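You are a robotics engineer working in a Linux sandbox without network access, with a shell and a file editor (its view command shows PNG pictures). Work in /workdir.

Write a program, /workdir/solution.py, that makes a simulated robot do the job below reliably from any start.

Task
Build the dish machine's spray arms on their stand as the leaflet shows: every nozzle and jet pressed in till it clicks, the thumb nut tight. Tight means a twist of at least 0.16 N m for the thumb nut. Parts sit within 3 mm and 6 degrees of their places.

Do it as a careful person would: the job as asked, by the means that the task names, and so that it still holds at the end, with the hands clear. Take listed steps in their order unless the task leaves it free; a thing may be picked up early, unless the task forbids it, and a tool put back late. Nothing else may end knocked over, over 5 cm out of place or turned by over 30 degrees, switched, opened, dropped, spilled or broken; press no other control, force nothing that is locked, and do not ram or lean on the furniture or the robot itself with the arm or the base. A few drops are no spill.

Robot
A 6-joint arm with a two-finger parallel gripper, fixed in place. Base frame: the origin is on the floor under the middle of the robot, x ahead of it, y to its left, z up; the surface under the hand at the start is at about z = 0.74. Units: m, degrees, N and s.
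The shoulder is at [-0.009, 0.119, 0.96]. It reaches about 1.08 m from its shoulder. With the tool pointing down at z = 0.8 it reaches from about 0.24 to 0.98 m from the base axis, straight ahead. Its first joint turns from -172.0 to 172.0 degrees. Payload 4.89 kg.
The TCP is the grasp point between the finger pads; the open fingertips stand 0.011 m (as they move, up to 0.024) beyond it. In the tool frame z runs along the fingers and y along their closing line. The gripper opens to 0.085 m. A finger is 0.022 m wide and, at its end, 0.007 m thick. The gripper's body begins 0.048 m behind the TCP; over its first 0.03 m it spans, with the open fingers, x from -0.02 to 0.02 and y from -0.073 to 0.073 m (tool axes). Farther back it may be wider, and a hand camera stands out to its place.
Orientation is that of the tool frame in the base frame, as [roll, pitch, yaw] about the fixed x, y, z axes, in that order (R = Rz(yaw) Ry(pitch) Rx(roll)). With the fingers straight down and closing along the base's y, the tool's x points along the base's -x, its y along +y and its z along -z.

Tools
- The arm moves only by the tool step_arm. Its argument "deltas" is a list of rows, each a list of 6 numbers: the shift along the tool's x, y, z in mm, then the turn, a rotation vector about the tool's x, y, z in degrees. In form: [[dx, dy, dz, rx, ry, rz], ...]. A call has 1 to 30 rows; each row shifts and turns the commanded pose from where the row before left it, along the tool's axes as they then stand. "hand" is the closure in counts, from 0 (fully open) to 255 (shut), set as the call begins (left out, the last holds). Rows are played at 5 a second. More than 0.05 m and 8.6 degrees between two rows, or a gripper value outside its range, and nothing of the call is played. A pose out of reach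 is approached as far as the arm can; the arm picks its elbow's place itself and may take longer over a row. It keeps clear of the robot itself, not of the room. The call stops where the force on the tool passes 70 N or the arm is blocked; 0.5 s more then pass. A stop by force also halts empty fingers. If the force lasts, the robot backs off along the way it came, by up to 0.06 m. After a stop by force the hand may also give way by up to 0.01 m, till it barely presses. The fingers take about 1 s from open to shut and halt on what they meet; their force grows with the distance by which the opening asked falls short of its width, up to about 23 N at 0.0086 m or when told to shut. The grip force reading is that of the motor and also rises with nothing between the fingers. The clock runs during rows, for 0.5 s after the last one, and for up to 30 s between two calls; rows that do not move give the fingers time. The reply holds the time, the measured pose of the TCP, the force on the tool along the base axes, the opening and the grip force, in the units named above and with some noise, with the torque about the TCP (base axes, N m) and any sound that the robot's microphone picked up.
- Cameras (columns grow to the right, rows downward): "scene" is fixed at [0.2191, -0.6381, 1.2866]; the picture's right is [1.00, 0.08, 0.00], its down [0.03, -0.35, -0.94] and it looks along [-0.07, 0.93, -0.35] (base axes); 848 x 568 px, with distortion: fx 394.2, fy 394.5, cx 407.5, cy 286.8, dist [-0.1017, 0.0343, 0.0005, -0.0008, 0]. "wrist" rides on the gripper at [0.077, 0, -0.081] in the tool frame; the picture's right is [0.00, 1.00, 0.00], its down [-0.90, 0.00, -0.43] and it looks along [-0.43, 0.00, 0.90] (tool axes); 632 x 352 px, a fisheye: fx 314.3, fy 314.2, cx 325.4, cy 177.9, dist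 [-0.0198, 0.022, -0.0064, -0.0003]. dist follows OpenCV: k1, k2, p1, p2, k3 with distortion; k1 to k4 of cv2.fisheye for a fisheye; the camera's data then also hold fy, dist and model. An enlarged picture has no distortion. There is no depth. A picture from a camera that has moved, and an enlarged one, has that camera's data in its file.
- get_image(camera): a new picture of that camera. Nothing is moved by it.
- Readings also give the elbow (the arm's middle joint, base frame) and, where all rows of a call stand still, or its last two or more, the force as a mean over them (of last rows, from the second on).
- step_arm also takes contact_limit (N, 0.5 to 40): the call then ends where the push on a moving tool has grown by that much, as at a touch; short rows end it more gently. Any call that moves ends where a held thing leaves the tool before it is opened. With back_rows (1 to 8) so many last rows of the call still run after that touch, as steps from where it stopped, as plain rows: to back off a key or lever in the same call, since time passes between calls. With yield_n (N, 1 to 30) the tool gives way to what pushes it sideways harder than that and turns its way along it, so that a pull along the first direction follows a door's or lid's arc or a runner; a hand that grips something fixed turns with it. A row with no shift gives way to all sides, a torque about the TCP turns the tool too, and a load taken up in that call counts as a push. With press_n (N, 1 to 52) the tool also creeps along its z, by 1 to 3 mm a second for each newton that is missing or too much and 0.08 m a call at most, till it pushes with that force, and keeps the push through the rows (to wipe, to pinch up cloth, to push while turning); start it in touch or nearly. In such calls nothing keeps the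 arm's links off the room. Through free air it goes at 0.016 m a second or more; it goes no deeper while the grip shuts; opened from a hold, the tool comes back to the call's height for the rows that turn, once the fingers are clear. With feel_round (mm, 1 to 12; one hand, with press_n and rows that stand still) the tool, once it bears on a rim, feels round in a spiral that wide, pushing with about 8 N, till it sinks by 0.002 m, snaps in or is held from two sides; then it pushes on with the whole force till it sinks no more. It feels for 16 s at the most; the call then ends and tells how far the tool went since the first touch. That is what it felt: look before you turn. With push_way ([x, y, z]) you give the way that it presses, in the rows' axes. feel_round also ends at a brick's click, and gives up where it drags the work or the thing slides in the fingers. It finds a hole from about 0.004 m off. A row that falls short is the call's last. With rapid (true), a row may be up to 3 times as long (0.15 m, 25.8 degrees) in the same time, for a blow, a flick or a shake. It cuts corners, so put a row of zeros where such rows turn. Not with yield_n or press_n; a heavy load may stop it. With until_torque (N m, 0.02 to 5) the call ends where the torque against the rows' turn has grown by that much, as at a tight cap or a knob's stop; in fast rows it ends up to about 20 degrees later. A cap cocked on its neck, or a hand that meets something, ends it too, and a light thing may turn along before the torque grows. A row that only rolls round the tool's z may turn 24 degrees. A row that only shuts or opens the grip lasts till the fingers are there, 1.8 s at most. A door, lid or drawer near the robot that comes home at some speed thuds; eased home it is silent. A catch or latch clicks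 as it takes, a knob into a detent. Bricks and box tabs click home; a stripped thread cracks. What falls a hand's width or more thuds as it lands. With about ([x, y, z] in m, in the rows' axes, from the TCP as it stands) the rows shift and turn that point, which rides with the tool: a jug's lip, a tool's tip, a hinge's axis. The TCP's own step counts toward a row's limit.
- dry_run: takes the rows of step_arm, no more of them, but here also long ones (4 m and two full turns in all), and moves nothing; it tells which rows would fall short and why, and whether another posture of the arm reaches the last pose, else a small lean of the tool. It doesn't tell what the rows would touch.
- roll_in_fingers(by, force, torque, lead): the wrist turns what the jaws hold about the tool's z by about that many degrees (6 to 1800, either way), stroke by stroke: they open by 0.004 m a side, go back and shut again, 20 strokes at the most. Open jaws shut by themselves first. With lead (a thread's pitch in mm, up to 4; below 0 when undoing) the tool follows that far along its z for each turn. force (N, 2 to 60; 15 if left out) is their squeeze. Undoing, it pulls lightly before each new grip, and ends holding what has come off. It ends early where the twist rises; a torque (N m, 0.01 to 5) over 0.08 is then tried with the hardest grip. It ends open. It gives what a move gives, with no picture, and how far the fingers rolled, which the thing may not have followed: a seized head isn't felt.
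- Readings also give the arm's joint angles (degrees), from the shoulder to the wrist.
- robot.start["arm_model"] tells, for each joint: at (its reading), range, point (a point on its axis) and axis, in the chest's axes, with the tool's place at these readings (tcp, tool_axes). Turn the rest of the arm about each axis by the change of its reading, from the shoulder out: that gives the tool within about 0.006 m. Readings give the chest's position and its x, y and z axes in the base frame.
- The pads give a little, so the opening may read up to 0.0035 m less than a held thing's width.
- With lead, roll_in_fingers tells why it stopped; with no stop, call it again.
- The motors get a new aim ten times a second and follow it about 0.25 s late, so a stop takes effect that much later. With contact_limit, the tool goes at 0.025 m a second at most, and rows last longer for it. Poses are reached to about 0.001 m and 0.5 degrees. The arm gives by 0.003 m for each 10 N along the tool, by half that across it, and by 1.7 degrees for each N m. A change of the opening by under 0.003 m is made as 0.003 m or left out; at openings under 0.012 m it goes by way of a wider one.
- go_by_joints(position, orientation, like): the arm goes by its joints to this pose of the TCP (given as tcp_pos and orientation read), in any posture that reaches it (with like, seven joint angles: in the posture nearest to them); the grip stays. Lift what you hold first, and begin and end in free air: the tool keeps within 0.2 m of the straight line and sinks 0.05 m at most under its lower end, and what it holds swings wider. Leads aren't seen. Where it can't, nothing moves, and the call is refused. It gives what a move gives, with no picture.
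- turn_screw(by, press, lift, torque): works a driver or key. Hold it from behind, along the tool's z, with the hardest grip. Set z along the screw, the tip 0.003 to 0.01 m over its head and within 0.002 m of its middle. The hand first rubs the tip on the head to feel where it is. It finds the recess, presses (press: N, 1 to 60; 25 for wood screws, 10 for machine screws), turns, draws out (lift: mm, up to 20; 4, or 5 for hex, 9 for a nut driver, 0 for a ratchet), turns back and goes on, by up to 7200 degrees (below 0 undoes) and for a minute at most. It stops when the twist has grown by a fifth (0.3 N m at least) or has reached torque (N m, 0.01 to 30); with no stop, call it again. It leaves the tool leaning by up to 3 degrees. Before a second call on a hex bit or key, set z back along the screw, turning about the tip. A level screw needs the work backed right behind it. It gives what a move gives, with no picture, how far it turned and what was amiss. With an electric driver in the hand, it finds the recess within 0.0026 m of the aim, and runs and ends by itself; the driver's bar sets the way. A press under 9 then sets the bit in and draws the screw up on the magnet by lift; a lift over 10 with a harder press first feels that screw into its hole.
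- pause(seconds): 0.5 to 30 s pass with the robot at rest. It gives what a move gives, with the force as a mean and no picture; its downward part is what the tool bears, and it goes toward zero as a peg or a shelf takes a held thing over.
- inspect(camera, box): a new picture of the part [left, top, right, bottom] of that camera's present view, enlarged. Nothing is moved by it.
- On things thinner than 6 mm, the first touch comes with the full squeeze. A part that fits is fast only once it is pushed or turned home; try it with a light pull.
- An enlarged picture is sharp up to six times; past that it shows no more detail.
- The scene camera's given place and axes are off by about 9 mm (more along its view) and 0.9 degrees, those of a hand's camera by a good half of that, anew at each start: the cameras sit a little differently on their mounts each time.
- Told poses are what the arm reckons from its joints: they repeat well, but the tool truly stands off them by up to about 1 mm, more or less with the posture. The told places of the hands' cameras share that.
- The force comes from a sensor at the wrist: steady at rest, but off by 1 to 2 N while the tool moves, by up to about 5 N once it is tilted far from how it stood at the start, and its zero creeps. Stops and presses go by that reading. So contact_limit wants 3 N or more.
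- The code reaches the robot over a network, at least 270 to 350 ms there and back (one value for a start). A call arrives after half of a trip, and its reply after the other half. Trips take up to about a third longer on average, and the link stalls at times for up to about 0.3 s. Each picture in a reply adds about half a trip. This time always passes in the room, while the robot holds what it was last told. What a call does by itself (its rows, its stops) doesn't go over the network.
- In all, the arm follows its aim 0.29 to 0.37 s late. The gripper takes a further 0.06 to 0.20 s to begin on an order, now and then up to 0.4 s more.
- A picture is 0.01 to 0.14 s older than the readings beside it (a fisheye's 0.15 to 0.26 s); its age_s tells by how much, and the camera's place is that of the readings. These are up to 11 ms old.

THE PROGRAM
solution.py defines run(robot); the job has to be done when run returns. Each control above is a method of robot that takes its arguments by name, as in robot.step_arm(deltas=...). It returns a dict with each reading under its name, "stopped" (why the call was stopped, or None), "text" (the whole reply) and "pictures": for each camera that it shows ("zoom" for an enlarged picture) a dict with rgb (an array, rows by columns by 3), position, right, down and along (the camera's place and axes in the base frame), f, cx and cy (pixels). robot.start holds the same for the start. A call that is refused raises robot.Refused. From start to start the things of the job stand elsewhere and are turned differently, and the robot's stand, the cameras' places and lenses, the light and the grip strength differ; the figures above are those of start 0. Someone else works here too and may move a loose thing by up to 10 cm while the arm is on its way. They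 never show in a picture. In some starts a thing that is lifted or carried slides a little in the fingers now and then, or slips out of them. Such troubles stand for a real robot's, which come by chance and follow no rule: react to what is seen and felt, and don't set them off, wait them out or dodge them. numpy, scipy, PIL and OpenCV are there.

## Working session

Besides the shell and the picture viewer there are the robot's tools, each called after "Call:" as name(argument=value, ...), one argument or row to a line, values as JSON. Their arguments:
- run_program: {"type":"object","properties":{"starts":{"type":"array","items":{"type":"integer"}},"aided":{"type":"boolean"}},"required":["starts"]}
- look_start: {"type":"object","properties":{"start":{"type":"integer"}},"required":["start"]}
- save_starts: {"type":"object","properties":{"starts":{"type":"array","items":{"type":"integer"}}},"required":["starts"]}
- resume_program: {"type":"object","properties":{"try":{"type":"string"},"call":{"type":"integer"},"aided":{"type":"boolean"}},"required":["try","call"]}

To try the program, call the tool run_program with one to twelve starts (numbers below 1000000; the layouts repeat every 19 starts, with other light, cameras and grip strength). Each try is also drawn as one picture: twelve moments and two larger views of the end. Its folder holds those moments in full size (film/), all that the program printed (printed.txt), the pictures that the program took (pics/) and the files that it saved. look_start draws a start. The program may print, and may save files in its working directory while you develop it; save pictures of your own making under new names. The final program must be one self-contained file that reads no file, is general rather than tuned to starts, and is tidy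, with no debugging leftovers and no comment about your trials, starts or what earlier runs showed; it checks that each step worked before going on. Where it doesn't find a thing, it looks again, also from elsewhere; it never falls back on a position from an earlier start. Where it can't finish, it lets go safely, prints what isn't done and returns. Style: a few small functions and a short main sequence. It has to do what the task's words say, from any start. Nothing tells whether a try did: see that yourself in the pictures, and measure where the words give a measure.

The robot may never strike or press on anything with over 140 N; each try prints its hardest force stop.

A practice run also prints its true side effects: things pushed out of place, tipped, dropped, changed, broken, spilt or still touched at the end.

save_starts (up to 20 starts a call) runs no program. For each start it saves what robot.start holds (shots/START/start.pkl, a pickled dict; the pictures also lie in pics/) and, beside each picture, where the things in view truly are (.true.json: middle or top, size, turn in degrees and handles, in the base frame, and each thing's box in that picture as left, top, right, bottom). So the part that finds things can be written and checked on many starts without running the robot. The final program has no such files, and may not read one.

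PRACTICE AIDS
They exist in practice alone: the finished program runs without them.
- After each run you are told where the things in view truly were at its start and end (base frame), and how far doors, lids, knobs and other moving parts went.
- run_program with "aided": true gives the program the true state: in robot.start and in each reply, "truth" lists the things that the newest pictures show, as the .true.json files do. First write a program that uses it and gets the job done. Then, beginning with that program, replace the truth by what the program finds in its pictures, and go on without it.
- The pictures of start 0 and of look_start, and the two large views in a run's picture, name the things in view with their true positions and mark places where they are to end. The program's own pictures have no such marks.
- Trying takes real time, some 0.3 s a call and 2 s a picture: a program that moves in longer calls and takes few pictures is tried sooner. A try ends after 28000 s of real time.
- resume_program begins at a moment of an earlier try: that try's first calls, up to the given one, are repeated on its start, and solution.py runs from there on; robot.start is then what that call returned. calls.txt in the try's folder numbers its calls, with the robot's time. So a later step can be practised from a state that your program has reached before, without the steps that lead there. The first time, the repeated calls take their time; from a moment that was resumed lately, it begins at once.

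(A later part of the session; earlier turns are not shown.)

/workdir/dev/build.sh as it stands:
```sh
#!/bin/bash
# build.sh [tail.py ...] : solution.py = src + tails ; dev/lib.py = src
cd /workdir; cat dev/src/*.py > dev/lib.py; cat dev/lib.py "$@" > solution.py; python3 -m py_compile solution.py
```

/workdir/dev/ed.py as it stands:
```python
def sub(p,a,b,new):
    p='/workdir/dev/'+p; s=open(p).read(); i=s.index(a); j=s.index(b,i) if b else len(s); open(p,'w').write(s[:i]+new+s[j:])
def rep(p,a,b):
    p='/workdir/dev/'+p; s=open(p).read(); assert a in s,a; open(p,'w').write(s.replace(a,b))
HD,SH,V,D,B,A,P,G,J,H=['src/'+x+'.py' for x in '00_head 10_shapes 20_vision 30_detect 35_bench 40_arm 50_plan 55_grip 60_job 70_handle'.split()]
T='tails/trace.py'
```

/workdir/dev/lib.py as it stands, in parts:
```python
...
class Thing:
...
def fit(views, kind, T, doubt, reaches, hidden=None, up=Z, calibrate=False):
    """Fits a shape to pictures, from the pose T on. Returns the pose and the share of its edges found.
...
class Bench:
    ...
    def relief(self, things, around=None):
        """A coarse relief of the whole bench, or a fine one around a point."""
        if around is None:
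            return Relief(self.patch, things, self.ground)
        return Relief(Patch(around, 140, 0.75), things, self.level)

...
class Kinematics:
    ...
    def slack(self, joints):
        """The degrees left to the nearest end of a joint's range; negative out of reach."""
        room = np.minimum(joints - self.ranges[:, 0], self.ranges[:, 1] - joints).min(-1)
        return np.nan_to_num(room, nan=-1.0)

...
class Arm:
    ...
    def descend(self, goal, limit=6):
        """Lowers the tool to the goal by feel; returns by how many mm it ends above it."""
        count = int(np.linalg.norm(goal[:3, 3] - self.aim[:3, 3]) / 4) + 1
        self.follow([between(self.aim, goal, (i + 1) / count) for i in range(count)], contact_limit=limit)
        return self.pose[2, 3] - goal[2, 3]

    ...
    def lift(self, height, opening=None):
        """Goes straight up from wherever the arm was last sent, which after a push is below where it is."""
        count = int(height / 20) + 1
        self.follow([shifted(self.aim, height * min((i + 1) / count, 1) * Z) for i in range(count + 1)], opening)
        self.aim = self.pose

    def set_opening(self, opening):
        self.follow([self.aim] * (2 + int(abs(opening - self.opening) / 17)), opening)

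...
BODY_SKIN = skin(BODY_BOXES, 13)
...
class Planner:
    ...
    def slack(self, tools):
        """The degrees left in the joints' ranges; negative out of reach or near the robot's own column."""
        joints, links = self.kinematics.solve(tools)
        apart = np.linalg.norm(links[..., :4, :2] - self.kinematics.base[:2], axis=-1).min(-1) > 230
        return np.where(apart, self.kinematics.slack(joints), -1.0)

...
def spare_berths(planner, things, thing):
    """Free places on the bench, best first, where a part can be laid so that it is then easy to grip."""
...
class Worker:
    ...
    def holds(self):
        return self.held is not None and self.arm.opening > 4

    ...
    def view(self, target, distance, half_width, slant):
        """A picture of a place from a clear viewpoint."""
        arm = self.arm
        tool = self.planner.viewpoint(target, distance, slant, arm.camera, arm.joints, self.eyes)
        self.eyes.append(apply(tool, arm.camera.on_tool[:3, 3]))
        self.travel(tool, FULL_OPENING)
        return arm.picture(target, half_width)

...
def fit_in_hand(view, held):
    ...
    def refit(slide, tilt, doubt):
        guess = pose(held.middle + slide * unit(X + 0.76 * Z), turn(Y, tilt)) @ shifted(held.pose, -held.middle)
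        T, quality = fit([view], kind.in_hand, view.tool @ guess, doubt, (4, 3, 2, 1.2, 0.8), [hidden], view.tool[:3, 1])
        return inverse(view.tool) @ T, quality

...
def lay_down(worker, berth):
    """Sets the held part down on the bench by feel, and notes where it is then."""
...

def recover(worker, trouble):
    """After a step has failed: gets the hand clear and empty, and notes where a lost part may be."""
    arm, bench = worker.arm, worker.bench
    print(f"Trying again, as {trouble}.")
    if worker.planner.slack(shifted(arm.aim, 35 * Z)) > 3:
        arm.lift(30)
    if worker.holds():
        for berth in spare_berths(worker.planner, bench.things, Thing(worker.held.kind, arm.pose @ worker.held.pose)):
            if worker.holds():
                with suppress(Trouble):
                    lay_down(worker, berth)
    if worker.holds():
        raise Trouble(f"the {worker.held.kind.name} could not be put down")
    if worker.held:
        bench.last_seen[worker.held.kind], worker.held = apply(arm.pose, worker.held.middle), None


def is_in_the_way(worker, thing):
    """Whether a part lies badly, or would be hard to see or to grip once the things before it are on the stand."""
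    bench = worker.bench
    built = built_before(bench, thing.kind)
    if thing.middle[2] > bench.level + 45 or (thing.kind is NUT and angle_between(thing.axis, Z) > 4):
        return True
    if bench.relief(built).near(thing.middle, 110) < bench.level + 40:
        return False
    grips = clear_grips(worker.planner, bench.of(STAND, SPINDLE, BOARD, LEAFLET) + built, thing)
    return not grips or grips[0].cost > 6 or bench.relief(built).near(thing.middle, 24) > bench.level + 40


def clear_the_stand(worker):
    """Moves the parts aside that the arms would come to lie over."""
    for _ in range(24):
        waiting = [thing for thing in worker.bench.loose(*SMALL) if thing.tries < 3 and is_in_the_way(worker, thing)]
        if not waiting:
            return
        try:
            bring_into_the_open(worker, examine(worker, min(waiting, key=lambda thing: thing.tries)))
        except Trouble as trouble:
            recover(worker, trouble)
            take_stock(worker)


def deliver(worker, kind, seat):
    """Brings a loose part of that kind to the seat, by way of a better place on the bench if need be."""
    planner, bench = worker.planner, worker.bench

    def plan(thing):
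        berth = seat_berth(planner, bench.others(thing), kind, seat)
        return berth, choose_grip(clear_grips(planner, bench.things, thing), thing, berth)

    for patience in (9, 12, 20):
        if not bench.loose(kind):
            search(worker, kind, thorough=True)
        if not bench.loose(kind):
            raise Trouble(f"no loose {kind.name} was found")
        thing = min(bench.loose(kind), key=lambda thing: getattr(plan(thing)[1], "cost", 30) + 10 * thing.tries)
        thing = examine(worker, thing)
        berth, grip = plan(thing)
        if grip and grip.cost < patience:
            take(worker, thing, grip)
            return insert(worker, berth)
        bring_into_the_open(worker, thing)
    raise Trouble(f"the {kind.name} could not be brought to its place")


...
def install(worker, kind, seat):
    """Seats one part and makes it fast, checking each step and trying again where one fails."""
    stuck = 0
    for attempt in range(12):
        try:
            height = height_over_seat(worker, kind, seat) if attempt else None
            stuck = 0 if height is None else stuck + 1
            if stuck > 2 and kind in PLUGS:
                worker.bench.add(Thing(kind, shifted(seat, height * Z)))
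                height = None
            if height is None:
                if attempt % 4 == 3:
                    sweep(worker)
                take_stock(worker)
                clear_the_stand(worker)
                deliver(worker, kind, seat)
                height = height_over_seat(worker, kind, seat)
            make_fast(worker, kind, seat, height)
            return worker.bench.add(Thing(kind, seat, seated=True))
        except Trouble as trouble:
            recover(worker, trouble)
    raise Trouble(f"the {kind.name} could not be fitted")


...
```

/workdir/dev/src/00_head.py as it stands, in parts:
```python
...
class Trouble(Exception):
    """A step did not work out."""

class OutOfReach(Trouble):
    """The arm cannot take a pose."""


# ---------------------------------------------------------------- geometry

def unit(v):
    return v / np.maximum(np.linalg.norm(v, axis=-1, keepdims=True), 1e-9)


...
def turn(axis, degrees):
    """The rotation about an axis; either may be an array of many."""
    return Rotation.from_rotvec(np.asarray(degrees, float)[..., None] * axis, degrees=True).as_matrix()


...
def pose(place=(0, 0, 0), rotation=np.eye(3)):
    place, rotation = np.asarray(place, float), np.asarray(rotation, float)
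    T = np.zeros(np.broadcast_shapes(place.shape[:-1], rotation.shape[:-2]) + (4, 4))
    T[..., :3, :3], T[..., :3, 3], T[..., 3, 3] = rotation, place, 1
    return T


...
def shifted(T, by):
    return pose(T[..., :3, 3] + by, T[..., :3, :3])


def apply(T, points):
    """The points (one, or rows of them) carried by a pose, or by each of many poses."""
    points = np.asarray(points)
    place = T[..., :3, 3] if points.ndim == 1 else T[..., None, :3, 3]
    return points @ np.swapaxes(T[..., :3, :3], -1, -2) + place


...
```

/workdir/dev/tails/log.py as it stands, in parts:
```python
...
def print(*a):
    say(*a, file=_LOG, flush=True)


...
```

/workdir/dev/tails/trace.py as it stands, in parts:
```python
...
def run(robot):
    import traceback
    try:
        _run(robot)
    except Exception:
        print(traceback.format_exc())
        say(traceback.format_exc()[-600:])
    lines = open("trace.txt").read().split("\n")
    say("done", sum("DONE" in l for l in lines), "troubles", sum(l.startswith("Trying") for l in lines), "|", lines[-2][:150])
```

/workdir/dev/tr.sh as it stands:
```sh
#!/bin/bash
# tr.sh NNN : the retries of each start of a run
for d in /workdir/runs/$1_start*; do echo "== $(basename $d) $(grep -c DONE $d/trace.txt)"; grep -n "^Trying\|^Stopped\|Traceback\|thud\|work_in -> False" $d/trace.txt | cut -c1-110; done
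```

```bash
cd /workdir/dev && python3 - <<'EOF'
from ed import *
rep(HD,'''class OutOfReach(Trouble):
    """The arm cannot take a pose."""
''','''class OutOfReach(Trouble):
    """The arm cannot take a pose."""


class Missing(Trouble):
    """A part is nowhere to be seen."""
''')
sub(H,'def recover(','def is_in_the_way(','''def put_away(worker):
    """Lays the held part on a free place or, failing that, lowers it where it is and opens the fingers."""
    arm, bench, planner = worker.arm, worker.bench, worker.planner
    for berth in spare_berths(planner, bench.things, Thing(worker.held.kind, arm.pose @ worker.held.pose)):
        with suppress(Trouble):
            return lay_down(worker, berth)
        if not worker.holds():
            return
    rise = planner.rise(arm.aim[None], BODY_SKIN, bench.relief(bench.things), 8)[0]
    arm.descend(shifted(arm.aim, min(rise, 0) * Z), limit=4)
    arm.set_opening(arm.opening + 9)
    arm.lift(30)


def recover(worker, trouble):
    """After a step has failed: gets the hand clear and empty, and notes where a lost part may be."""
    arm = worker.arm
    print(f"Setback: {trouble}.")
    if worker.planner.slack(shifted(arm.aim, 35 * Z)) > 3:
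        arm.lift(30)
    if worker.holds():
        put_away(worker)
    if worker.held:
        worker.bench.last_seen[worker.held.kind], worker.held = apply(arm.pose, worker.held.middle), None


''')
rep(H,'raise Trouble(f"no loose {kind.name} was found")','raise Missing(f"no loose {kind.name} was found")')
rep(H,'''    stuck = 0
    for attempt in range(12):''','''    stuck = searches = 0
    for attempt in range(12):''')
rep(H,'''        except Trouble as trouble:
            recover(worker, trouble)
    raise Trouble(f"the {kind.name} could not be fitted")''','''        except Trouble as trouble:
            recover(worker, trouble)
            searches += isinstance(trouble, Missing)
            if searches == 3:
                break
    raise Trouble(f"the {kind.name} could not be fitted")''')
rep(T,'l.startswith("Trying")','l.startswith("Setback")')
rep('tr.sh','^Trying','^Setback\\|^Trying')
EOF
awk 'length>120 {print FILENAME": "FNR": "length}' src/*.py; python3 -m pyflakes --version 2>/dev/null; ./build.sh dev/tails/log.py dev/tails/trace.py
```

```text
src/70_handle.py: 26: 121
```

```bash
cd /workdir/dev && python3 - <<'EOF'
from ed import *
rep(H,'''        guess = pose(held.middle + slide * unit(X + 0.76 * Z), turn(Y, tilt)) @ shifted(held.pose, -held.middle)
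        T, quality = fit([view], kind.in_hand, view.tool @ guess, doubt, (4, 3, 2, 1.2, 0.8), [hidden], view.tool[:3, 1])
''','''        slid = pose(held.middle + slide * unit(X + 0.76 * Z), turn(Y, tilt))
        guess = view.tool @ slid @ shifted(held.pose, -held.middle)
        T, quality = fit([view], kind.in_hand, guess, doubt, (4, 3, 2, 1.2, 0.8), [hidden], view.tool[:3, 1])
''')
rep(H,'''        slid = pose(held.middle + slide * unit(X + 0.76 * Z), turn(Y, tilt))
        guess = view.tool @ slid @''','''        middle = held.middle + slide * unit(X + 0.76 * Z)
        guess = view.tool @ pose(middle, turn(Y, tilt)) @''')
EOF
./build.sh dev/tails/log.py dev/tails/trace.py
```

```text
(no output)
```

Call:
run_program(
  starts=[68,69,70,71,72,73,74,75,76,77,78,79],
)

```text
start 68: the program ran to its end; ended at 1963 s after 670 calls; force stops 0; side effects: none; picture: runs/035_start68/film.png
truly, at the start (base frame, m): wash arm middle [0.43, 0.357, 0.751], turned -109.0 degrees; rinse arm middle [0.269, 0.581, 0.748], turned -22.0 degrees; thrust bearing middle [0.786, -0.144, 0.749], turned 151.0 degrees; spacer sleeve middle [0.785, 0.238, 0.757], turned -33.0 degrees; top washer middle [0.536, 0.222, 0.75], turned 67.0 degrees; wash nozzle middle [0.633, 0.079, 0.75], turned 28.0 degrees; wash nozzle middle [0.902, -0.047, 0.75], turned 1.0 degrees; wash nozzle middle [0.583, 0.279, 0.75], turned -153.0 degrees; wash nozzle middle [0.766, 0.128, 0.75], turned -25.0 degrees; wash nozzle middle [0.96, 0.007, 0.75], turned -170.0 degrees; wash nozzle middle [0.651, -0.103, 0.75], turned -19.0 degrees; rinse jet middle [0.937, 0.056, 0.756], turned -40.0 degrees; rinse jet middle [0.582, 0.042, 0.748], turned 123.0 degrees; rinse jet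 middle [0.722, -0.002, 0.756], turned -179.0 degrees; rinse jet middle [0.745, 0.215, 0.748], turned -20.0 degrees; thumb nut middle [0.708, -0.169, 0.749], turned -127.0 degrees
truly, at the end (base frame, m): wash arm middle [0.58, 0.226, 0.781], turned -45.0 degrees; rinse arm middle [0.58, 0.227, 0.834], turned 45.0 degrees; spacer sleeve middle [0.58, 0.226, 0.809], turned -26.0 degrees; top washer middle [0.58, 0.226, 0.847], turned 117.0 degrees; wash nozzle middle [0.545, 0.261, 0.795], turned 86.0 degrees; wash nozzle middle [0.679, 0.126, 0.795], turned -12.0 degrees; wash nozzle middle [0.513, 0.293, 0.795], turned 178.0 degrees; wash nozzle middle [0.647, 0.158, 0.795], turned -15.0 degrees; wash nozzle middle [0.481, 0.325, 0.795], turned 49.0 degrees; wash nozzle middle [0.615, 0.19, 0.795], turned -29.0 degrees; rinse jet middle [0.542, 0.189, 0.846], turned -44.0 degrees; rinse jet middle [0.512, 0.159, 0.846], turned -15.0 degrees; rinse jet middle [0.618, 0.265, 0.846], turned -91.0 degrees; rinse jet middle [0.648, 0.295, 0.846], turned -18.0 degrees; thumb nut middle [0.58, 0.226, 0.861], turned -120.0 degrees
done 16 troubles 3 | The spray arms are built.

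start 69: the program ran to its end; ended at 1478 s after 503 calls; force stops 0; side effects: none; picture: runs/035_start69/film.png
truly, at the start (base frame, m): wash arm middle [0.486, 0.425, 0.751], turned 42.0 degrees; rinse arm middle [0.51, 0.599, 0.748], turned -116.0 degrees; thrust bearing middle [0.729, -0.132, 0.745], turned -77.0 degrees; spacer sleeve middle [0.776, 0.168, 0.757], turned -57.0 degrees; top washer middle [0.837, 0.251, 0.744], turned 157.0 degrees; wash nozzle middle [1.003, 0.107, 0.75], turned 179.0 degrees; wash nozzle middle [0.88, -0.08, 0.75], turned 111.0 degrees; wash nozzle middle [0.659, -0.07, 0.75], turned 8.0 degrees; wash nozzle middle [1.016, 0.029, 0.75], turned -67.0 degrees; wash nozzle middle [0.863, -0.038, 0.758], turned 11.0 degrees; wash nozzle middle [0.59, 0.139, 0.75], turned 101.0 degrees; rinse jet middle [0.852, -0.136, 0.748], turned 83.0 degrees; rinse jet middle [0.749, 0.273, 0.748], turned -138.0 degrees; rinse jet middle [0.904, 0.228, 0.748], turned 94.0 degrees; rinse jet middle [0.602, -0.015, 0.748], turned 99.0 degrees; thumb nut middle [0.657, 0.105, 0.749], turned -103.0 degrees
truly, at the end (base frame, m): wash arm middle [0.614, 0.262, 0.781], turned -45.0 degrees; rinse arm middle [0.616, 0.262, 0.834], turned -135.0 degrees; thrust bearing middle [0.615, 0.261, 0.765], turned -66.0 degrees; spacer sleeve middle [0.616, 0.262, 0.809], turned -57.0 degrees; top washer middle [0.615, 0.262, 0.847], turned 160.0 degrees; wash nozzle middle [0.713, 0.163, 0.795], turned -82.0 degrees; wash nozzle middle [0.515, 0.361, 0.796], turned -31.0 degrees; wash nozzle middle [0.65, 0.227, 0.796], turned -16.0 degrees; wash nozzle middle [0.682, 0.195, 0.795], turned -91.0 degrees; wash nozzle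 middle [0.547, 0.329, 0.795], turned 41.0 degrees; wash nozzle middle [0.579, 0.297, 0.795], turned 90.0 degrees; rinse jet middle [0.654, 0.3, 0.846], turned -38.0 degrees; rinse jet middle [0.578, 0.224, 0.846], turned -51.0 degrees; rinse jet middle [0.548, 0.194, 0.846], turned -31.0 degrees; rinse jet middle [0.684, 0.33, 0.846], turned -43.0 degrees; thumb nut middle [0.615, 0.262, 0.861], turned -117.0 degrees
done 16 troubles 1 | The spray arms are built.

start 70: the program ran to its end; ended at 1597 s after 556 calls; force stops 0; side effects: none; picture: runs/035_start70/film.png
truly, at the start (base frame, m): wash arm middle [0.286, 0.346, 0.751], turned -129.0 degrees; rinse arm middle [0.111, 0.453, 0.748], turned -97.0 degrees; thrust bearing middle [0.626, 0.201, 0.745], turned 10.0 degrees; spacer sleeve middle [0.784, -0.112, 0.757], turned 145.0 degrees; top washer middle [0.435, 0.01, 0.744], turned -149.0 degrees; wash nozzle middle [0.512, 0.15, 0.756], turned 67.0 degrees; wash nozzle middle [0.517, 0.041, 0.75], turned -7.0 degrees; wash nozzle middle [0.517, -0.123, 0.75], turned 124.0 degrees; wash nozzle middle [0.711, -0.164, 0.75], turned 28.0 degrees; wash nozzle middle [0.855, -0.056, 0.75], turned 177.0 degrees; wash nozzle middle [0.727, 0.158, 0.75], turned 60.0 degrees; rinse jet middle [0.502, -0.001, 0.748], turned -43.0 degrees; rinse jet middle [0.546, -0.016, 0.75], turned 135.0 degrees; rinse jet middle [0.708, 0.214, 0.748], turned -66.0 degrees; rinse jet middle [0.453, 0.073, 0.748], turned 22.0 degrees; thumb nut middle [0.902, 0.045, 0.749], turned 104.0 degrees
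truly, at the end (base frame, m): wash arm middle [0.473, 0.191, 0.781], turned -45.0 degrees; rinse arm middle [0.473, 0.191, 0.834], turned -135.0 degrees; spacer sleeve middle [0.474, 0.191, 0.809], turned 150.0 degrees; top washer middle [0.473, 0.192, 0.847], turned -135.0 degrees; wash nozzle middle [0.572, 0.092, 0.795], turned 179.0 degrees; wash nozzle middle [0.509, 0.156, 0.795], turned 2.0 degrees; wash nozzle middle [0.541, 0.124, 0.795], turned 165.0 degrees; wash nozzle middle [0.438, 0.226, 0.796], turned 88.0 degrees; wash nozzle middle [0.374, 0.29, 0.795], turned 122.0 degrees; wash nozzle middle [0.406, 0.258, 0.795], turned 57.0 degrees; rinse jet middle [0.541, 0.259, 0.846], turned -20.0 degrees; rinse jet middle [0.406, 0.123, 0.846], turned -92.0 degrees; rinse jet middle [0.511, 0.229, 0.846], turned -63.0 degrees; rinse jet middle [0.435, 0.152, 0.846], turned -42.0 degrees; thumb nut middle [0.474, 0.191, 0.861], turned 105.0 degrees; spray arm leaflet middle [0.733, 0.421, 0.873], turned -47.0 degrees
done 16 troubles 2 | The spray arms are built.

start 71: the program ran to its end; ended at 1676 s after 542 calls; force stops 0; side effects: none; picture: runs/035_start71/film.png
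truly, at the start (base frame, m): wash arm middle [0.378, 0.577, 0.751], turned -149.0 degrees; rinse arm middle [0.259, 0.676, 0.748], turned -136.0 degrees; thrust bearing middle [0.601, 0.469, 0.752], turned 136.0 degrees; spacer sleeve middle [0.605, 0.247, 0.757], turned -93.0 degrees; top washer middle [0.433, 0.278, 0.744], turned 52.0 degrees; wash nozzle middle [0.721, 0.275, 0.75], turned -171.0 degrees; wash nozzle middle [0.66, 0.398, 0.75], turned 112.0 degrees; wash nozzle middle [0.727, 0.19, 0.758], turned 105.0 degrees; wash nozzle middle [0.892, 0.152, 0.75], turned 58.0 degrees; wash nozzle middle [0.582, 0.122, 0.75], turned -77.0 degrees; wash nozzle middle [0.695, -0.009, 0.75], turned 32.0 degrees; rinse jet middle [0.644, 0.009, 0.748], turned -139.0 degrees; rinse jet middle [0.555, 0.273, 0.748], turned 33.0 degrees; rinse jet middle [0.738, 0.383, 0.748], turned 65.0 degrees; rinse jet middle [0.61, 0.331, 0.754], turned 133.0 degrees; thumb nut middle [0.957, 0.351, 0.749], turned -159.0 degrees
truly, at the end (base frame, m): wash arm middle [0.545, 0.404, 0.781], turned 135.0 degrees; rinse arm middle [0.545, 0.404, 0.834], turned -135.0 degrees; thrust bearing middle [0.544, 0.404, 0.765], turned 12.0 degrees; spacer sleeve middle [0.544, 0.403, 0.809], turned -78.0 degrees; top washer middle [0.544, 0.404, 0.847], turned 49.0 degrees; wash nozzle middle [0.445, 0.503, 0.795], turned -163.0 degrees; wash nozzle middle [0.612, 0.337, 0.796], turned -32.0 degrees; wash nozzle middle [0.644, 0.305, 0.795], turned 58.0 degrees; wash nozzle middle [0.509, 0.439, 0.796], turned 90.0 degrees; wash nozzle middle [0.477, 0.471, 0.795], turned 179.0 degrees; wash nozzle middle [0.58, 0.369, 0.796], turned 0.0 degrees; rinse jet middle [0.506, 0.365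, 0.846], turned -38.0 degrees; rinse jet middle [0.477, 0.336, 0.846], turned -18.0 degrees; rinse jet middle [0.612, 0.471, 0.846], turned -24.0 degrees; rinse jet middle [0.583, 0.442, 0.846], turned -44.0 degrees; thumb nut middle [0.544, 0.403, 0.861], turned -180.0 degrees
done 16 troubles 0 | The spray arms are built.

start 72: the program ran to its end; ended at 1548 s after 515 calls; force stops 0; side effects: none; picture: runs/035_start72/film.png
truly, at the start (base frame, m): wash arm middle [0.639, 0.358, 0.751], turned 115.0 degrees; rinse arm middle [0.243, 0.577, 0.748], turned 14.0 degrees; thrust bearing middle [0.616, -0.079, 0.745], turned -10.0 degrees; spacer sleeve middle [0.573, -0.019, 0.757], turned -170.0 degrees; top washer middle [0.38, 0.246, 0.744], turned 150.0 degrees; wash nozzle middle [0.793, -0.015, 0.75], turned -33.0 degrees; wash nozzle middle [0.805, -0.061, 0.75], turned -25.0 degrees; wash nozzle middle [0.846, 0.078, 0.758], turned 44.0 degrees; wash nozzle middle [0.577, 0.059, 0.75], turned 46.0 degrees; wash nozzle middle [0.542, 0.141, 0.75], turned -66.0 degrees; wash nozzle middle [0.898, 0.201, 0.75], turned -99.0 degrees; rinse jet middle [0.913, 0.081, 0.748], turned -11.0 degrees; rinse jet middle [0.541, 0.25, 0.754], turned 27.0 degrees; rinse jet middle [0.912, 0.159, 0.748], turned -101.0 degrees; rinse jet middle [0.506, 0.161, 0.748], turned -28.0 degrees; thumb nut middle [0.714, 0.065, 0.757], turned -51.0 degrees
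truly, at the end (base frame, m): wash arm middle [0.509, 0.297, 0.781], turned 135.0 degrees; rinse arm middle [0.508, 0.297, 0.834], turned 45.0 degrees; spacer sleeve middle [0.509, 0.296, 0.809], turned -172.0 degrees; top washer middle [0.509, 0.296, 0.847], turned 151.0 degrees; wash nozzle middle [0.441, 0.364, 0.795], turned 59.0 degrees; wash nozzle middle [0.544, 0.261, 0.796], turned -15.0 degrees; wash nozzle middle [0.473, 0.332, 0.795], turned 74.0 degrees; wash nozzle middle [0.608, 0.197, 0.795], turned 57.0 degrees; wash nozzle middle [0.576, 0.229, 0.795], turned -22.0 degrees; wash nozzle middle [0.41, 0.396, 0.795], turned 28.0 degrees; rinse jet middle [0.441, 0.229, 0.846], turned -29.0 degrees; rinse jet middle [0.47, 0.259, 0.846], turned -73.0 degrees; rinse jet middle [0.576, 0.365, 0.846], turned -29.0 degrees; rinse jet middle [0.546, 0.335, 0.846], turned 58.0 degrees; thumb nut middle [0.509, 0.297, 0.861], turned -43.0 degrees
done 16 troubles 1 | The spray arms are built.

start 73: the program ran to its end; ended at 1528 s after 501 calls; force stops 0; side effects: none; picture: runs/035_start73/film.png
truly, at the start (base frame, m): wash arm middle [0.272, 0.63, 0.751], turned 109.0 degrees; rinse arm middle [0.092, 0.609, 0.748], turned -55.0 degrees; thrust bearing middle [0.716, -0.05, 0.745], turned -98.0 degrees; spacer sleeve middle [0.439, 0.207, 0.757], turned 91.0 degrees; top washer middle [0.651, 0.262, 0.744], turned 22.0 degrees; wash nozzle middle [0.593, 0.365, 0.75], turned 93.0 degrees; wash nozzle middle [0.583, 0.212, 0.75], turned -149.0 degrees; wash nozzle middle [0.542, 0.2, 0.756], turned 49.0 degrees; wash nozzle middle [0.703, 0.236, 0.75], turned 160.0 degrees; wash nozzle middle [0.799, 0.038, 0.75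], turned -42.0 degrees; wash nozzle middle [0.715, 0.284, 0.75], turned -114.0 degrees; rinse jet middle [0.482, 0.048, 0.748], turned 162.0 degrees; rinse jet middle [0.424, 0.041, 0.748], turned 88.0 degrees; rinse jet middle [0.666, -0.089, 0.748], turned 105.0 degrees; rinse jet middle [0.502, -0.063, 0.748], turned -61.0 degrees; thumb nut middle [0.476, -0.018, 0.749], turned -117.0 degrees
truly, at the end (base frame, m): wash arm middle [0.438, 0.297, 0.781], turned 135.0 degrees; rinse arm middle [0.438, 0.298, 0.834], turned 45.0 degrees; spacer sleeve middle [0.439, 0.297, 0.809], turned 97.0 degrees; top washer middle [0.438, 0.297, 0.847], turned 17.0 degrees; wash nozzle middle [0.402, 0.333, 0.795], turned 97.0 degrees; wash nozzle middle [0.505, 0.23, 0.795], turned -46.0 degrees; wash nozzle middle [0.473, 0.262, 0.795], turned 16.0 degrees; wash nozzle middle [0.339, 0.396, 0.795], turned -151.0 degrees; wash nozzle middle [0.371, 0.365, 0.795], turned 59.0 degrees; wash nozzle middle [0.537, 0.199, 0.796], turned -27.0 degrees; rinse jet middle [0.506, 0.366, 0.846], turned -30.0 degrees; rinse jet middle [0.477, 0.336, 0.846], turned 93.0 degrees; rinse jet middle [0.37, 0.23, 0.846], turned -31.0 degrees; rinse jet middle [0.4, 0.26, 0.846], turned -64.0 degrees; thumb nut middle [0.438, 0.297, 0.861], turned -175.0 degrees
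done 16 troubles 0 | The spray arms are built.

start 74: the program ran to its end; ended at 1447 s after 470 calls; force stops 0; side effects: none; picture: runs/035_start74/film.png
truly, at the start (base frame, m): wash arm middle [0.398, 0.387, 0.751], turned 37.0 degrees; rinse arm middle [0.285, 0.456, 0.748], turned -153.0 degrees; thrust bearing middle [0.614, 0.095, 0.745], turned 168.0 degrees; spacer sleeve middle [1.029, -0.01, 0.757], turned -18.0 degrees; top washer middle [0.94, 0.025, 0.752], turned -126.0 degrees; wash nozzle middle [0.477, 0.23, 0.75], turned -25.0 degrees; wash nozzle middle [0.927, -0.063, 0.75], turned -60.0 degrees; wash nozzle middle [0.622, -0.005, 0.75], turned -44.0 degrees; wash nozzle middle [0.579, 0.329, 0.75], turned -61.0 degrees; wash nozzle middle [0.73, 0.065, 0.75], turned -138.0 degrees; wash nozzle middle [0.87, 0.204, 0.75], turned -75.0 degrees; rinse jet middle [0.684, 0.077, 0.748], turned -113.0 degrees; rinse jet middle [0.897, 0.124, 0.748], turned -137.0 degrees; rinse jet middle [0.757, 0.205, 0.748], turned 37.0 degrees; rinse jet middle [0.739, 0.13, 0.748], turned 143.0 degrees; thumb nut middle [0.578, 0.043, 0.749], turned -110.0 degrees
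truly, at the end (base frame, m): wash arm middle [0.579, 0.227, 0.781], turned -45.0 degrees; rinse arm middle [0.58, 0.227, 0.834], turned -135.0 degrees; spacer sleeve middle [0.579, 0.226, 0.809], turned -16.0 degrees; top washer middle [0.58, 0.227, 0.847], turned -83.0 degrees; wash nozzle middle [0.679, 0.128, 0.795], turned 47.0 degrees; wash nozzle middle [0.615, 0.192, 0.795], turned 3.0 degrees; wash nozzle middle [0.544, 0.262, 0.795], turned 92.0 degrees; wash nozzle middle [0.512, 0.294, 0.796], turned 58.0 degrees; wash nozzle middle [0.647, 0.16, 0.796], turned -77.0 degrees; wash nozzle middle [0.48, 0.325, 0.796], turned 30.0 degrees; rinse jet middle [0.618, 0.265, 0.846], turned 5.0 degrees; rinse jet middle [0.647, 0.295, 0.846], turned 31.0 degrees; rinse jet middle [0.512, 0.159, 0.846], turned -29.0 degrees; rinse jet middle [0.542, 0.189, 0.846], turned -134.0 degrees; thumb nut middle [0.58, 0.226, 0.861], turned -105.0 degrees
done 16 troubles 0 | The spray arms are built.

start 75: the program ran to its end; ended at 1706 s after 586 calls; force stops 0; side effects: none; picture: runs/035_start75/film.png
truly, at the start (base frame, m): wash arm middle [0.49, 0.312, 0.751], turned -67.0 degrees; rinse arm middle [0.487, 0.677, 0.748], turned 25.0 degrees; spacer sleeve middle [0.827, 0.227, 0.757], turned -110.0 degrees; top washer middle [0.729, 0.291, 0.744], turned 172.0 degrees; wash nozzle middle [0.977, 0.037, 0.75], turned -102.0 degrees; rinse jet middle [0.767, 0.114, 0.748], turned 15.0 degrees; rinse jet middle [1.022, 0.05, 0.748], turned 111.0 degrees; thumb nut middle [0.719, 0.141, 0.749], turned 32.0 degrees
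truly, at the end (base frame, m): wash arm middle [0.651, 0.297, 0.781], turned -45.0 degrees; rinse arm middle [0.65, 0.297, 0.834], turned 45.0 degrees; spacer sleeve middle [0.65, 0.298, 0.809], turned -108.0 degrees; top washer middle [0.651, 0.298, 0.847], turned 166.0 degrees; wash nozzle middle [0.75, 0.198, 0.795], turned -66.0 degrees; wash nozzle middle [0.584, 0.365, 0.795], turned 162.0 degrees; wash nozzle middle [0.718, 0.23, 0.795], turned -121.0 degrees; wash nozzle middle [0.686, 0.262, 0.795], turned -72.0 degrees; wash nozzle middle [0.552, 0.397, 0.795], turned 25.0 degrees; wash nozzle middle [0.616, 0.333, 0.795], turned 93.0 degrees; rinse jet middle [0.688, 0.335, 0.846], turned 179.0 degrees; rinse jet middle [0.582, 0.229, 0.846], turned 43.0 degrees; rinse jet middle [0.718, 0.364, 0.846], turned 155.0 degrees; rinse jet middle [0.611, 0.259, 0.846], turned -43.0 degrees; thumb nut middle [0.65, 0.297, 0.861], turned 31.0 degrees
done 16 troubles 0 | The spray arms are built.

start 76: the program ran to its end; ended at 1570 s after 535 calls; force stops 0; side effects: none; picture: runs/035_start76/film.png
truly, at the start (base frame, m): wash arm middle [0.582, 0.525, 0.751], turned -16.0 degrees; rinse arm middle [0.269, 0.591, 0.748], turned -135.0 degrees; thrust bearing middle [0.547, 0.293, 0.748], turned 2.0 degrees; spacer sleeve middle [0.813, 0.435, 0.757], turned 3.0 degrees; top washer middle [0.587, 0.135, 0.744], turned -27.0 degrees; wash nozzle middle [0.742, 0.285, 0.75], turned 115.0 degrees; wash nozzle middle [0.788, -0.046, 0.75], turned 56.0 degrees; wash nozzle middle [0.83, 0.009, 0.75], turned 51.0 degrees; wash nozzle middle [0.903, 0.276, 0.75], turned -95.0 degrees; wash nozzle middle [0.64, 0.152, 0.75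], turned -23.0 degrees; wash nozzle middle [0.756, 0.245, 0.75], turned -70.0 degrees; rinse jet middle [0.723, 0.03, 0.756], turned 62.0 degrees; rinse jet middle [0.704, 0.355, 0.748], turned -150.0 degrees; rinse jet middle [0.849, 0.082, 0.756], turned 56.0 degrees; rinse jet middle [0.812, 0.133, 0.756], turned -140.0 degrees; thumb nut middle [0.919, 0.017, 0.749], turned -94.0 degrees
truly, at the end (base frame, m): wash arm middle [0.58, 0.368, 0.781], turned -45.0 degrees; rinse arm middle [0.579, 0.368, 0.834], turned -135.0 degrees; spacer sleeve middle [0.579, 0.368, 0.809], turned -12.0 degrees; top washer middle [0.579, 0.368, 0.847], turned -64.0 degrees; wash nozzle middle [0.647, 0.301, 0.796], turned 74.0 degrees; wash nozzle middle [0.615, 0.333, 0.795], turned -16.0 degrees; wash nozzle middle [0.545, 0.404, 0.796], turned 90.0 degrees; wash nozzle middle [0.679, 0.269, 0.795], turned -150.0 degrees; wash nozzle middle [0.513, 0.436, 0.795], turned 91.0 degrees; wash nozzle middle [0.481, 0.467, 0.795], turned 169.0 degrees; rinse jet middle [0.541, 0.33, 0.846], turned -15.0 degrees; rinse jet middle [0.618, 0.407, 0.846], turned -121.0 degrees; rinse jet middle [0.647, 0.436, 0.846], turned -28.0 degrees; rinse jet middle [0.512, 0.3, 0.846], turned -59.0 degrees; thumb nut middle [0.58, 0.368, 0.861], turned -90.0 degrees
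done 16 troubles 0 | The spray arms are built.

start 77: the program ran to its end; ended at 1656 s after 565 calls; force stops 0; side effects: none; picture: runs/035_start77/film.png
truly, at the start (base frame, m): wash arm middle [0.481, 0.458, 0.751], turned 158.0 degrees; rinse arm middle [0.294, 0.664, 0.748], turned -138.0 degrees; thrust bearing middle [0.717, 0.273, 0.745], turned -102.0 degrees; spacer sleeve middle [0.972, 0.05, 0.757], turned -133.0 degrees; top washer middle [0.59, 0.191, 0.744], turned -7.0 degrees; wash nozzle middle [0.784, -0.011, 0.758], turned 39.0 degrees; wash nozzle middle [1.004, 0.084, 0.75], turned -74.0 degrees; wash nozzle middle [0.603, 0.274, 0.758], turned -165.0 degrees; wash nozzle middle [0.644, 0.107, 0.75], turned 75.0 degrees; wash nozzle middle [0.627, -0.042, 0.75], turned -174.0 degrees; wash nozzle middle [0.79, -0.121, 0.75], turned 69.0 degrees; rinse jet middle [0.704, -0.068, 0.748], turned 173.0 degrees; rinse jet middle [0.745, -0.095, 0.748], turned 154.0 degrees; rinse jet middle [0.653, 0.149, 0.748], turned 161.0 degrees; rinse jet middle [0.717, 0.132, 0.748], turned 70.0 degrees; thumb nut middle [0.569, 0.074, 0.749], turned -7.0 degrees
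truly, at the end (base frame, m): wash arm middle [0.579, 0.297, 0.781], turned 135.0 degrees; rinse arm middle [0.58, 0.297, 0.834], turned -135.0 degrees; spacer sleeve middle [0.58, 0.297, 0.809], turned -153.0 degrees; top washer middle [0.58, 0.297, 0.847], turned -14.0 degrees; wash nozzle middle [0.544, 0.333, 0.796], turned 77.0 degrees; wash nozzle middle [0.679, 0.198, 0.795], turned -111.0 degrees; wash nozzle middle [0.615, 0.262, 0.796], turned 12.0 degrees; wash nozzle middle [0.647, 0.23, 0.795], turned -18.0 degrees; wash nozzle middle [0.48, 0.396, 0.795], turned -120.0 degrees; wash nozzle middle [0.512, 0.364, 0.795], turned 106.0 degrees; rinse jet middle [0.513, 0.229, 0.846], turned 152.0 degrees; rinse jet middle [0.648, 0.366, 0.846], turned 31.0 degrees; rinse jet middle [0.543, 0.259, 0.846], turned -179.0 degrees; rinse jet middle [0.618, 0.336, 0.846], turned -24.0 degrees; thumb nut middle [0.58, 0.297, 0.861], turned 0.0 degrees
done 16 troubles 1 | The spray arms are built.

start 78: the program ran to its end; ended at 1701 s after 600 calls; force stops 0; side effects: none; picture: runs/035_start78/film.png
truly, at the start (base frame, m): wash arm middle [0.445, 0.454, 0.751], turned -21.0 degrees; rinse arm middle [0.222, 0.583, 0.748], turned 70.0 degrees; thrust bearing middle [0.548, 0.039, 0.745], turned 5.0 degrees; spacer sleeve middle [0.838, -0.109, 0.753], turned -138.0 degrees; top washer middle [0.467, 0.081, 0.744], turned -61.0 degrees; wash nozzle middle [0.978, 0.06, 0.75], turned 156.0 degrees; wash nozzle middle [0.646, -0.19, 0.75], turned -157.0 degrees; wash nozzle middle [0.637, 0.072, 0.75], turned 59.0 degrees; wash nozzle middle [0.953, -0.001, 0.75], turned 153.0 degrees; wash nozzle middle [0.54, -0.087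, 0.75], turned 11.0 degrees; wash nozzle middle [0.72, -0.079, 0.75], turned -88.0 degrees; rinse jet middle [0.679, 0.308, 0.748], turned 39.0 degrees; rinse jet middle [0.903, -0.028, 0.748], turned -32.0 degrees; rinse jet middle [0.585, 0.132, 0.754], turned -124.0 degrees; rinse jet middle [0.526, -0.048, 0.748], turned 109.0 degrees; thumb nut middle [0.683, -0.002, 0.757], turned 128.0 degrees
truly, at the end (base frame, m): wash arm middle [0.509, 0.226, 0.781], turned -45.0 degrees; rinse arm middle [0.509, 0.226, 0.834], turned 45.0 degrees; spacer sleeve middle [0.509, 0.226, 0.809], turned -28.0 degrees; top washer middle [0.509, 0.227, 0.847], turned -56.0 degrees; wash nozzle middle [0.41, 0.326, 0.795], turned 100.0 degrees; wash nozzle middle [0.474, 0.262, 0.796], turned 88.0 degrees; wash nozzle middle [0.544, 0.191, 0.796], turned 3.0 degrees; wash nozzle middle [0.608, 0.127, 0.795], turned 104.0 degrees; wash nozzle middle [0.442, 0.294, 0.796], turned 61.0 degrees; wash nozzle middle [0.576, 0.159, 0.795], turned -32.0 degrees; rinse jet middle [0.577, 0.294, 0.846], turned 18.0 degrees; rinse jet middle [0.441, 0.159, 0.846], turned 59.0 degrees; rinse jet middle [0.47, 0.188, 0.846], turned -139.0 degrees; rinse jet middle [0.547, 0.264, 0.846], turned -15.0 degrees; thumb nut middle [0.509, 0.226, 0.861], turned 135.0 degrees
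done 16 troubles 0 | The spray arms are built.

start 79: the program ran to its end; ended at 1626 s after 558 calls; force stops 0; side effects: none; picture: runs/035_start79/film.png
truly, at the start (base frame, m): wash arm middle [0.173, 0.616, 0.751], turned 61.0 degrees; rinse arm middle [0.253, 0.418, 0.748], turned -117.0 degrees; thrust bearing middle [0.367, 0.158, 0.745], turned 7.0 degrees; spacer sleeve middle [0.493, 0.0, 0.753], turned -51.0 degrees; top washer middle [0.539, 0.287, 0.744], turned 0.0 degrees; wash nozzle middle [0.804, 0.154, 0.75], turned -1.0 degrees; wash nozzle middle [0.651, 0.259, 0.75], turned 169.0 degrees; wash nozzle middle [0.453, -0.003, 0.75], turned 155.0 degrees; wash nozzle middle [0.76, 0.095, 0.758], turned -161.0 degrees; wash nozzle middle [0.467, 0.057, 0.75], turned 179.0 degrees; wash nozzle middle [0.769, 0.219, 0.75], turned -87.0 degrees; rinse jet middle [0.701, -0.045, 0.748], turned 38.0 degrees; rinse jet middle [0.804, 0.045, 0.748], turned 170.0 degrees; rinse jet middle [0.556, 0.047, 0.756], turned -122.0 degrees; rinse jet middle [0.492, 0.1, 0.748], turned -64.0 degrees; thumb nut middle [0.573, -0.081, 0.749], turned 114.0 degrees
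truly, at the end (base frame, m): wash arm middle [0.438, 0.297, 0.781], turned 135.0 degrees; rinse arm middle [0.438, 0.297, 0.834], turned -135.0 degrees; spacer sleeve middle [0.439, 0.297, 0.809], turned -134.0 degrees; top washer middle [0.438, 0.297, 0.847], turned 19.0 degrees; wash nozzle middle [0.537, 0.198, 0.795], turned 16.0 degrees; wash nozzle middle [0.403, 0.333, 0.796], turned -176.0 degrees; wash nozzle middle [0.372, 0.365, 0.795], turned 89.0 degrees; wash nozzle middle [0.34, 0.397, 0.795], turned 179.0 degrees; wash nozzle middle [0.505, 0.23, 0.795], turned -105.0 degrees; wash nozzle middle [0.474, 0.262, 0.795], turned -1.0 degrees; rinse jet middle [0.4, 0.259, 0.846], turned -27.0 degrees; rinse jet middle [0.506, 0.365, 0.846], turned -60.0 degrees; rinse jet middle [0.37, 0.229, 0.846], turned -19.0 degrees; rinse jet middle [0.476, 0.335, 0.846], turned -37.0 degrees; thumb nut middle [0.438, 0.297, 0.861], turned 135.0 degrees
done 16 troubles 0 | The spray arms are built.
```

```bash
cd /workdir && cp dev/lib.py dev/good_035.py && dev/tr.sh 035; for s in 68 69 70 72 77; do echo "== $s"; grep -B3 -A3 "^Setback" runs/035_start$s/trace.txt | cut -c1-160; done
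```

```text
== 035_start68 16
90:Setback: the wash nozzle is not where it was.
148:Setback: the arm was stopped in row 9: the held thing left the tool; the commanded pose is now the measure
155:     text: joints allow a turn about the tool's z of: [140.0, -200.0] | heard: thud | stopped in row 6: th
156:Setback: the arm was stopped in row 6: the held thing left the tool; the commanded pose is now the measure
== 035_start69 16
53:Setback: the wash nozzle is not where it was.
== 035_start70 16
34:Setback: the wash nozzle is not where it was.
98:Setback: the wash nozzle is no longer there.
== 035_start71 16
== 035_start72 16
73:Setback: no clear way is within reach.
== 035_start73 16
== 035_start74 16
== 035_start75 16
== 035_start76 16
== 035_start77 16
18:Setback: the thrust bearing is not in the fingers.
== 035_start78 16
117:[349] work_in -> False lean 60T off [-1.8  1.5  8.4] enough 5.9 F [-1.1  2.5 -1.3]
== 035_start79 16
== 68
[268] examine -> wash nozzle [899.7 -47.3 751.4] tilt 91 q0.98
[268] set_aside wash nozzle
[268] take lean 7T cost 0.4 room 10 cover 12.0
Setback: the wash nozzle is not where it was.
[275] height_over_seat -> wash nozzle None
[279] examine -> wash nozzle [963.1   7.  751.5] tilt 90 q0.94
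[279] set_aside wash nozzle
--
[432] take lean 23U cost 4.6 room 10 cover 8.0
[435] measure_again -> rinse jet [583.4  40.4 748.9] tilt 91 q1.00
  [440] step_arm n21 {} pos [563.9  98.9 843.3] F [1.1 0.4 0.9] T [-0.03, 0.15, 0.0] w 0.0 stop stopped in row 9: the held thing left the tool; the commanded po
Setback: the arm was stopped in row 9: the held thing left the tool; the commanded pose is now the measured one.
[445] height_over_seat -> rinse jet None
[453] examine -> rinse jet [742.9 215.9 749.2] tilt 90 q0.97
[453] set_aside rinse jet
--
[455] measure_again -> rinse jet [743.  215.9 749.6] tilt 90 q0.97
  [460] step_arm n15 {} pos [679.4 296.7 884.9] F [0.6 0.6 0.2] T [-0.08, 0.06, 0.0] w 0.0 stop stopped in row 6: the held thing left the tool; the commanded po
     text: joints allow a turn about the tool's z of: [140.0, -200.0] | heard: thud | stopped in row 6: the held thing left the tool; the commanded pose is now 
Setback: the arm was stopped in row 6: the held thing left the tool; the commanded pose is now the measured one.
[465] height_over_seat -> rinse jet None
[473] examine -> rinse jet [935.9  54.7 757.4] tilt 88 q0.90
[473] set_aside rinse jet
== 69
[175] install -> DONE wash nozzle t 460 cpu 80
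[181] examine -> wash nozzle [881.5 -82.1 751.5] tilt 90 q0.96
[181] take lean 22U cost 3.7 room 10 cover 9.0
Setback: the wash nozzle is not where it was.
[189] height_over_seat -> wash nozzle None
[193] examine -> wash nozzle [860.9 -38.6 759.6] tilt 90 q0.92
[193] take lean 45U cost 7.4 room 6 cover 7.5
== 70
[127] install -> DONE wash arm t 349 cpu 73
[135] examine -> wash nozzle [482.  393.6 751.4] tilt 91 q0.95
[135] take lean 31U cost 3.7 room 10 cover 9.5
Setback: the wash nozzle is not where it was.
[142] height_over_seat -> wash nozzle None
[146] examine -> wash nozzle [ 707.9 -165.5  751.3] tilt 89 q0.94
[146] take lean 29U cost 3.7 room 10 cover 8.5
--
[283]   push 20 {} moved [ 0.1  0.2 -0.3] z 832.3 F [-3.2 -1.7 20. ] 
[284] press_home -> ['snap']
[284] install -> DONE wash nozzle t 757 cpu 135
Setback: the wash nozzle is no longer there.
[291] height_over_seat -> wash nozzle None
[295] examine -> wash nozzle [437. 452. 751.] tilt 92 q0.97
[295] set_aside wash nozzle
== 72
[221] examine -> wash nozzle [897.8 203.9 751.6] tilt 91 q0.92
[221] take lean 23U cost 8.1 room 10 cover 10.5
[223] measure_again -> wash nozzle [897.5 203.7 751.3] tilt 91 q0.92
Setback: no clear way is within reach.
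[227] height_over_seat -> wash nozzle None
[231] examine -> wash nozzle [897.5 203.8 751.8] tilt 91 q0.98
[231] take lean 24U cost 8.0 room 10 cover 10.5
== 77
[84] examine -> thrust bearing [716.7 272.2 745.5] tilt 1 q0.93
[84] take lean 39T cost 4.0 room 10 cover 7.5
[87] measure_again -> thrust bearing [716.8 272.2 746.8] tilt 2 q0.93
Setback: the thrust bearing is not in the fingers.
[95] height_over_seat -> thrust bearing None
[105] examine -> thrust bearing [787.7 237.1 746. ] tilt 1 q0.84
[105] take lean 44T cost 3.0 room 10 cover 7.5
```

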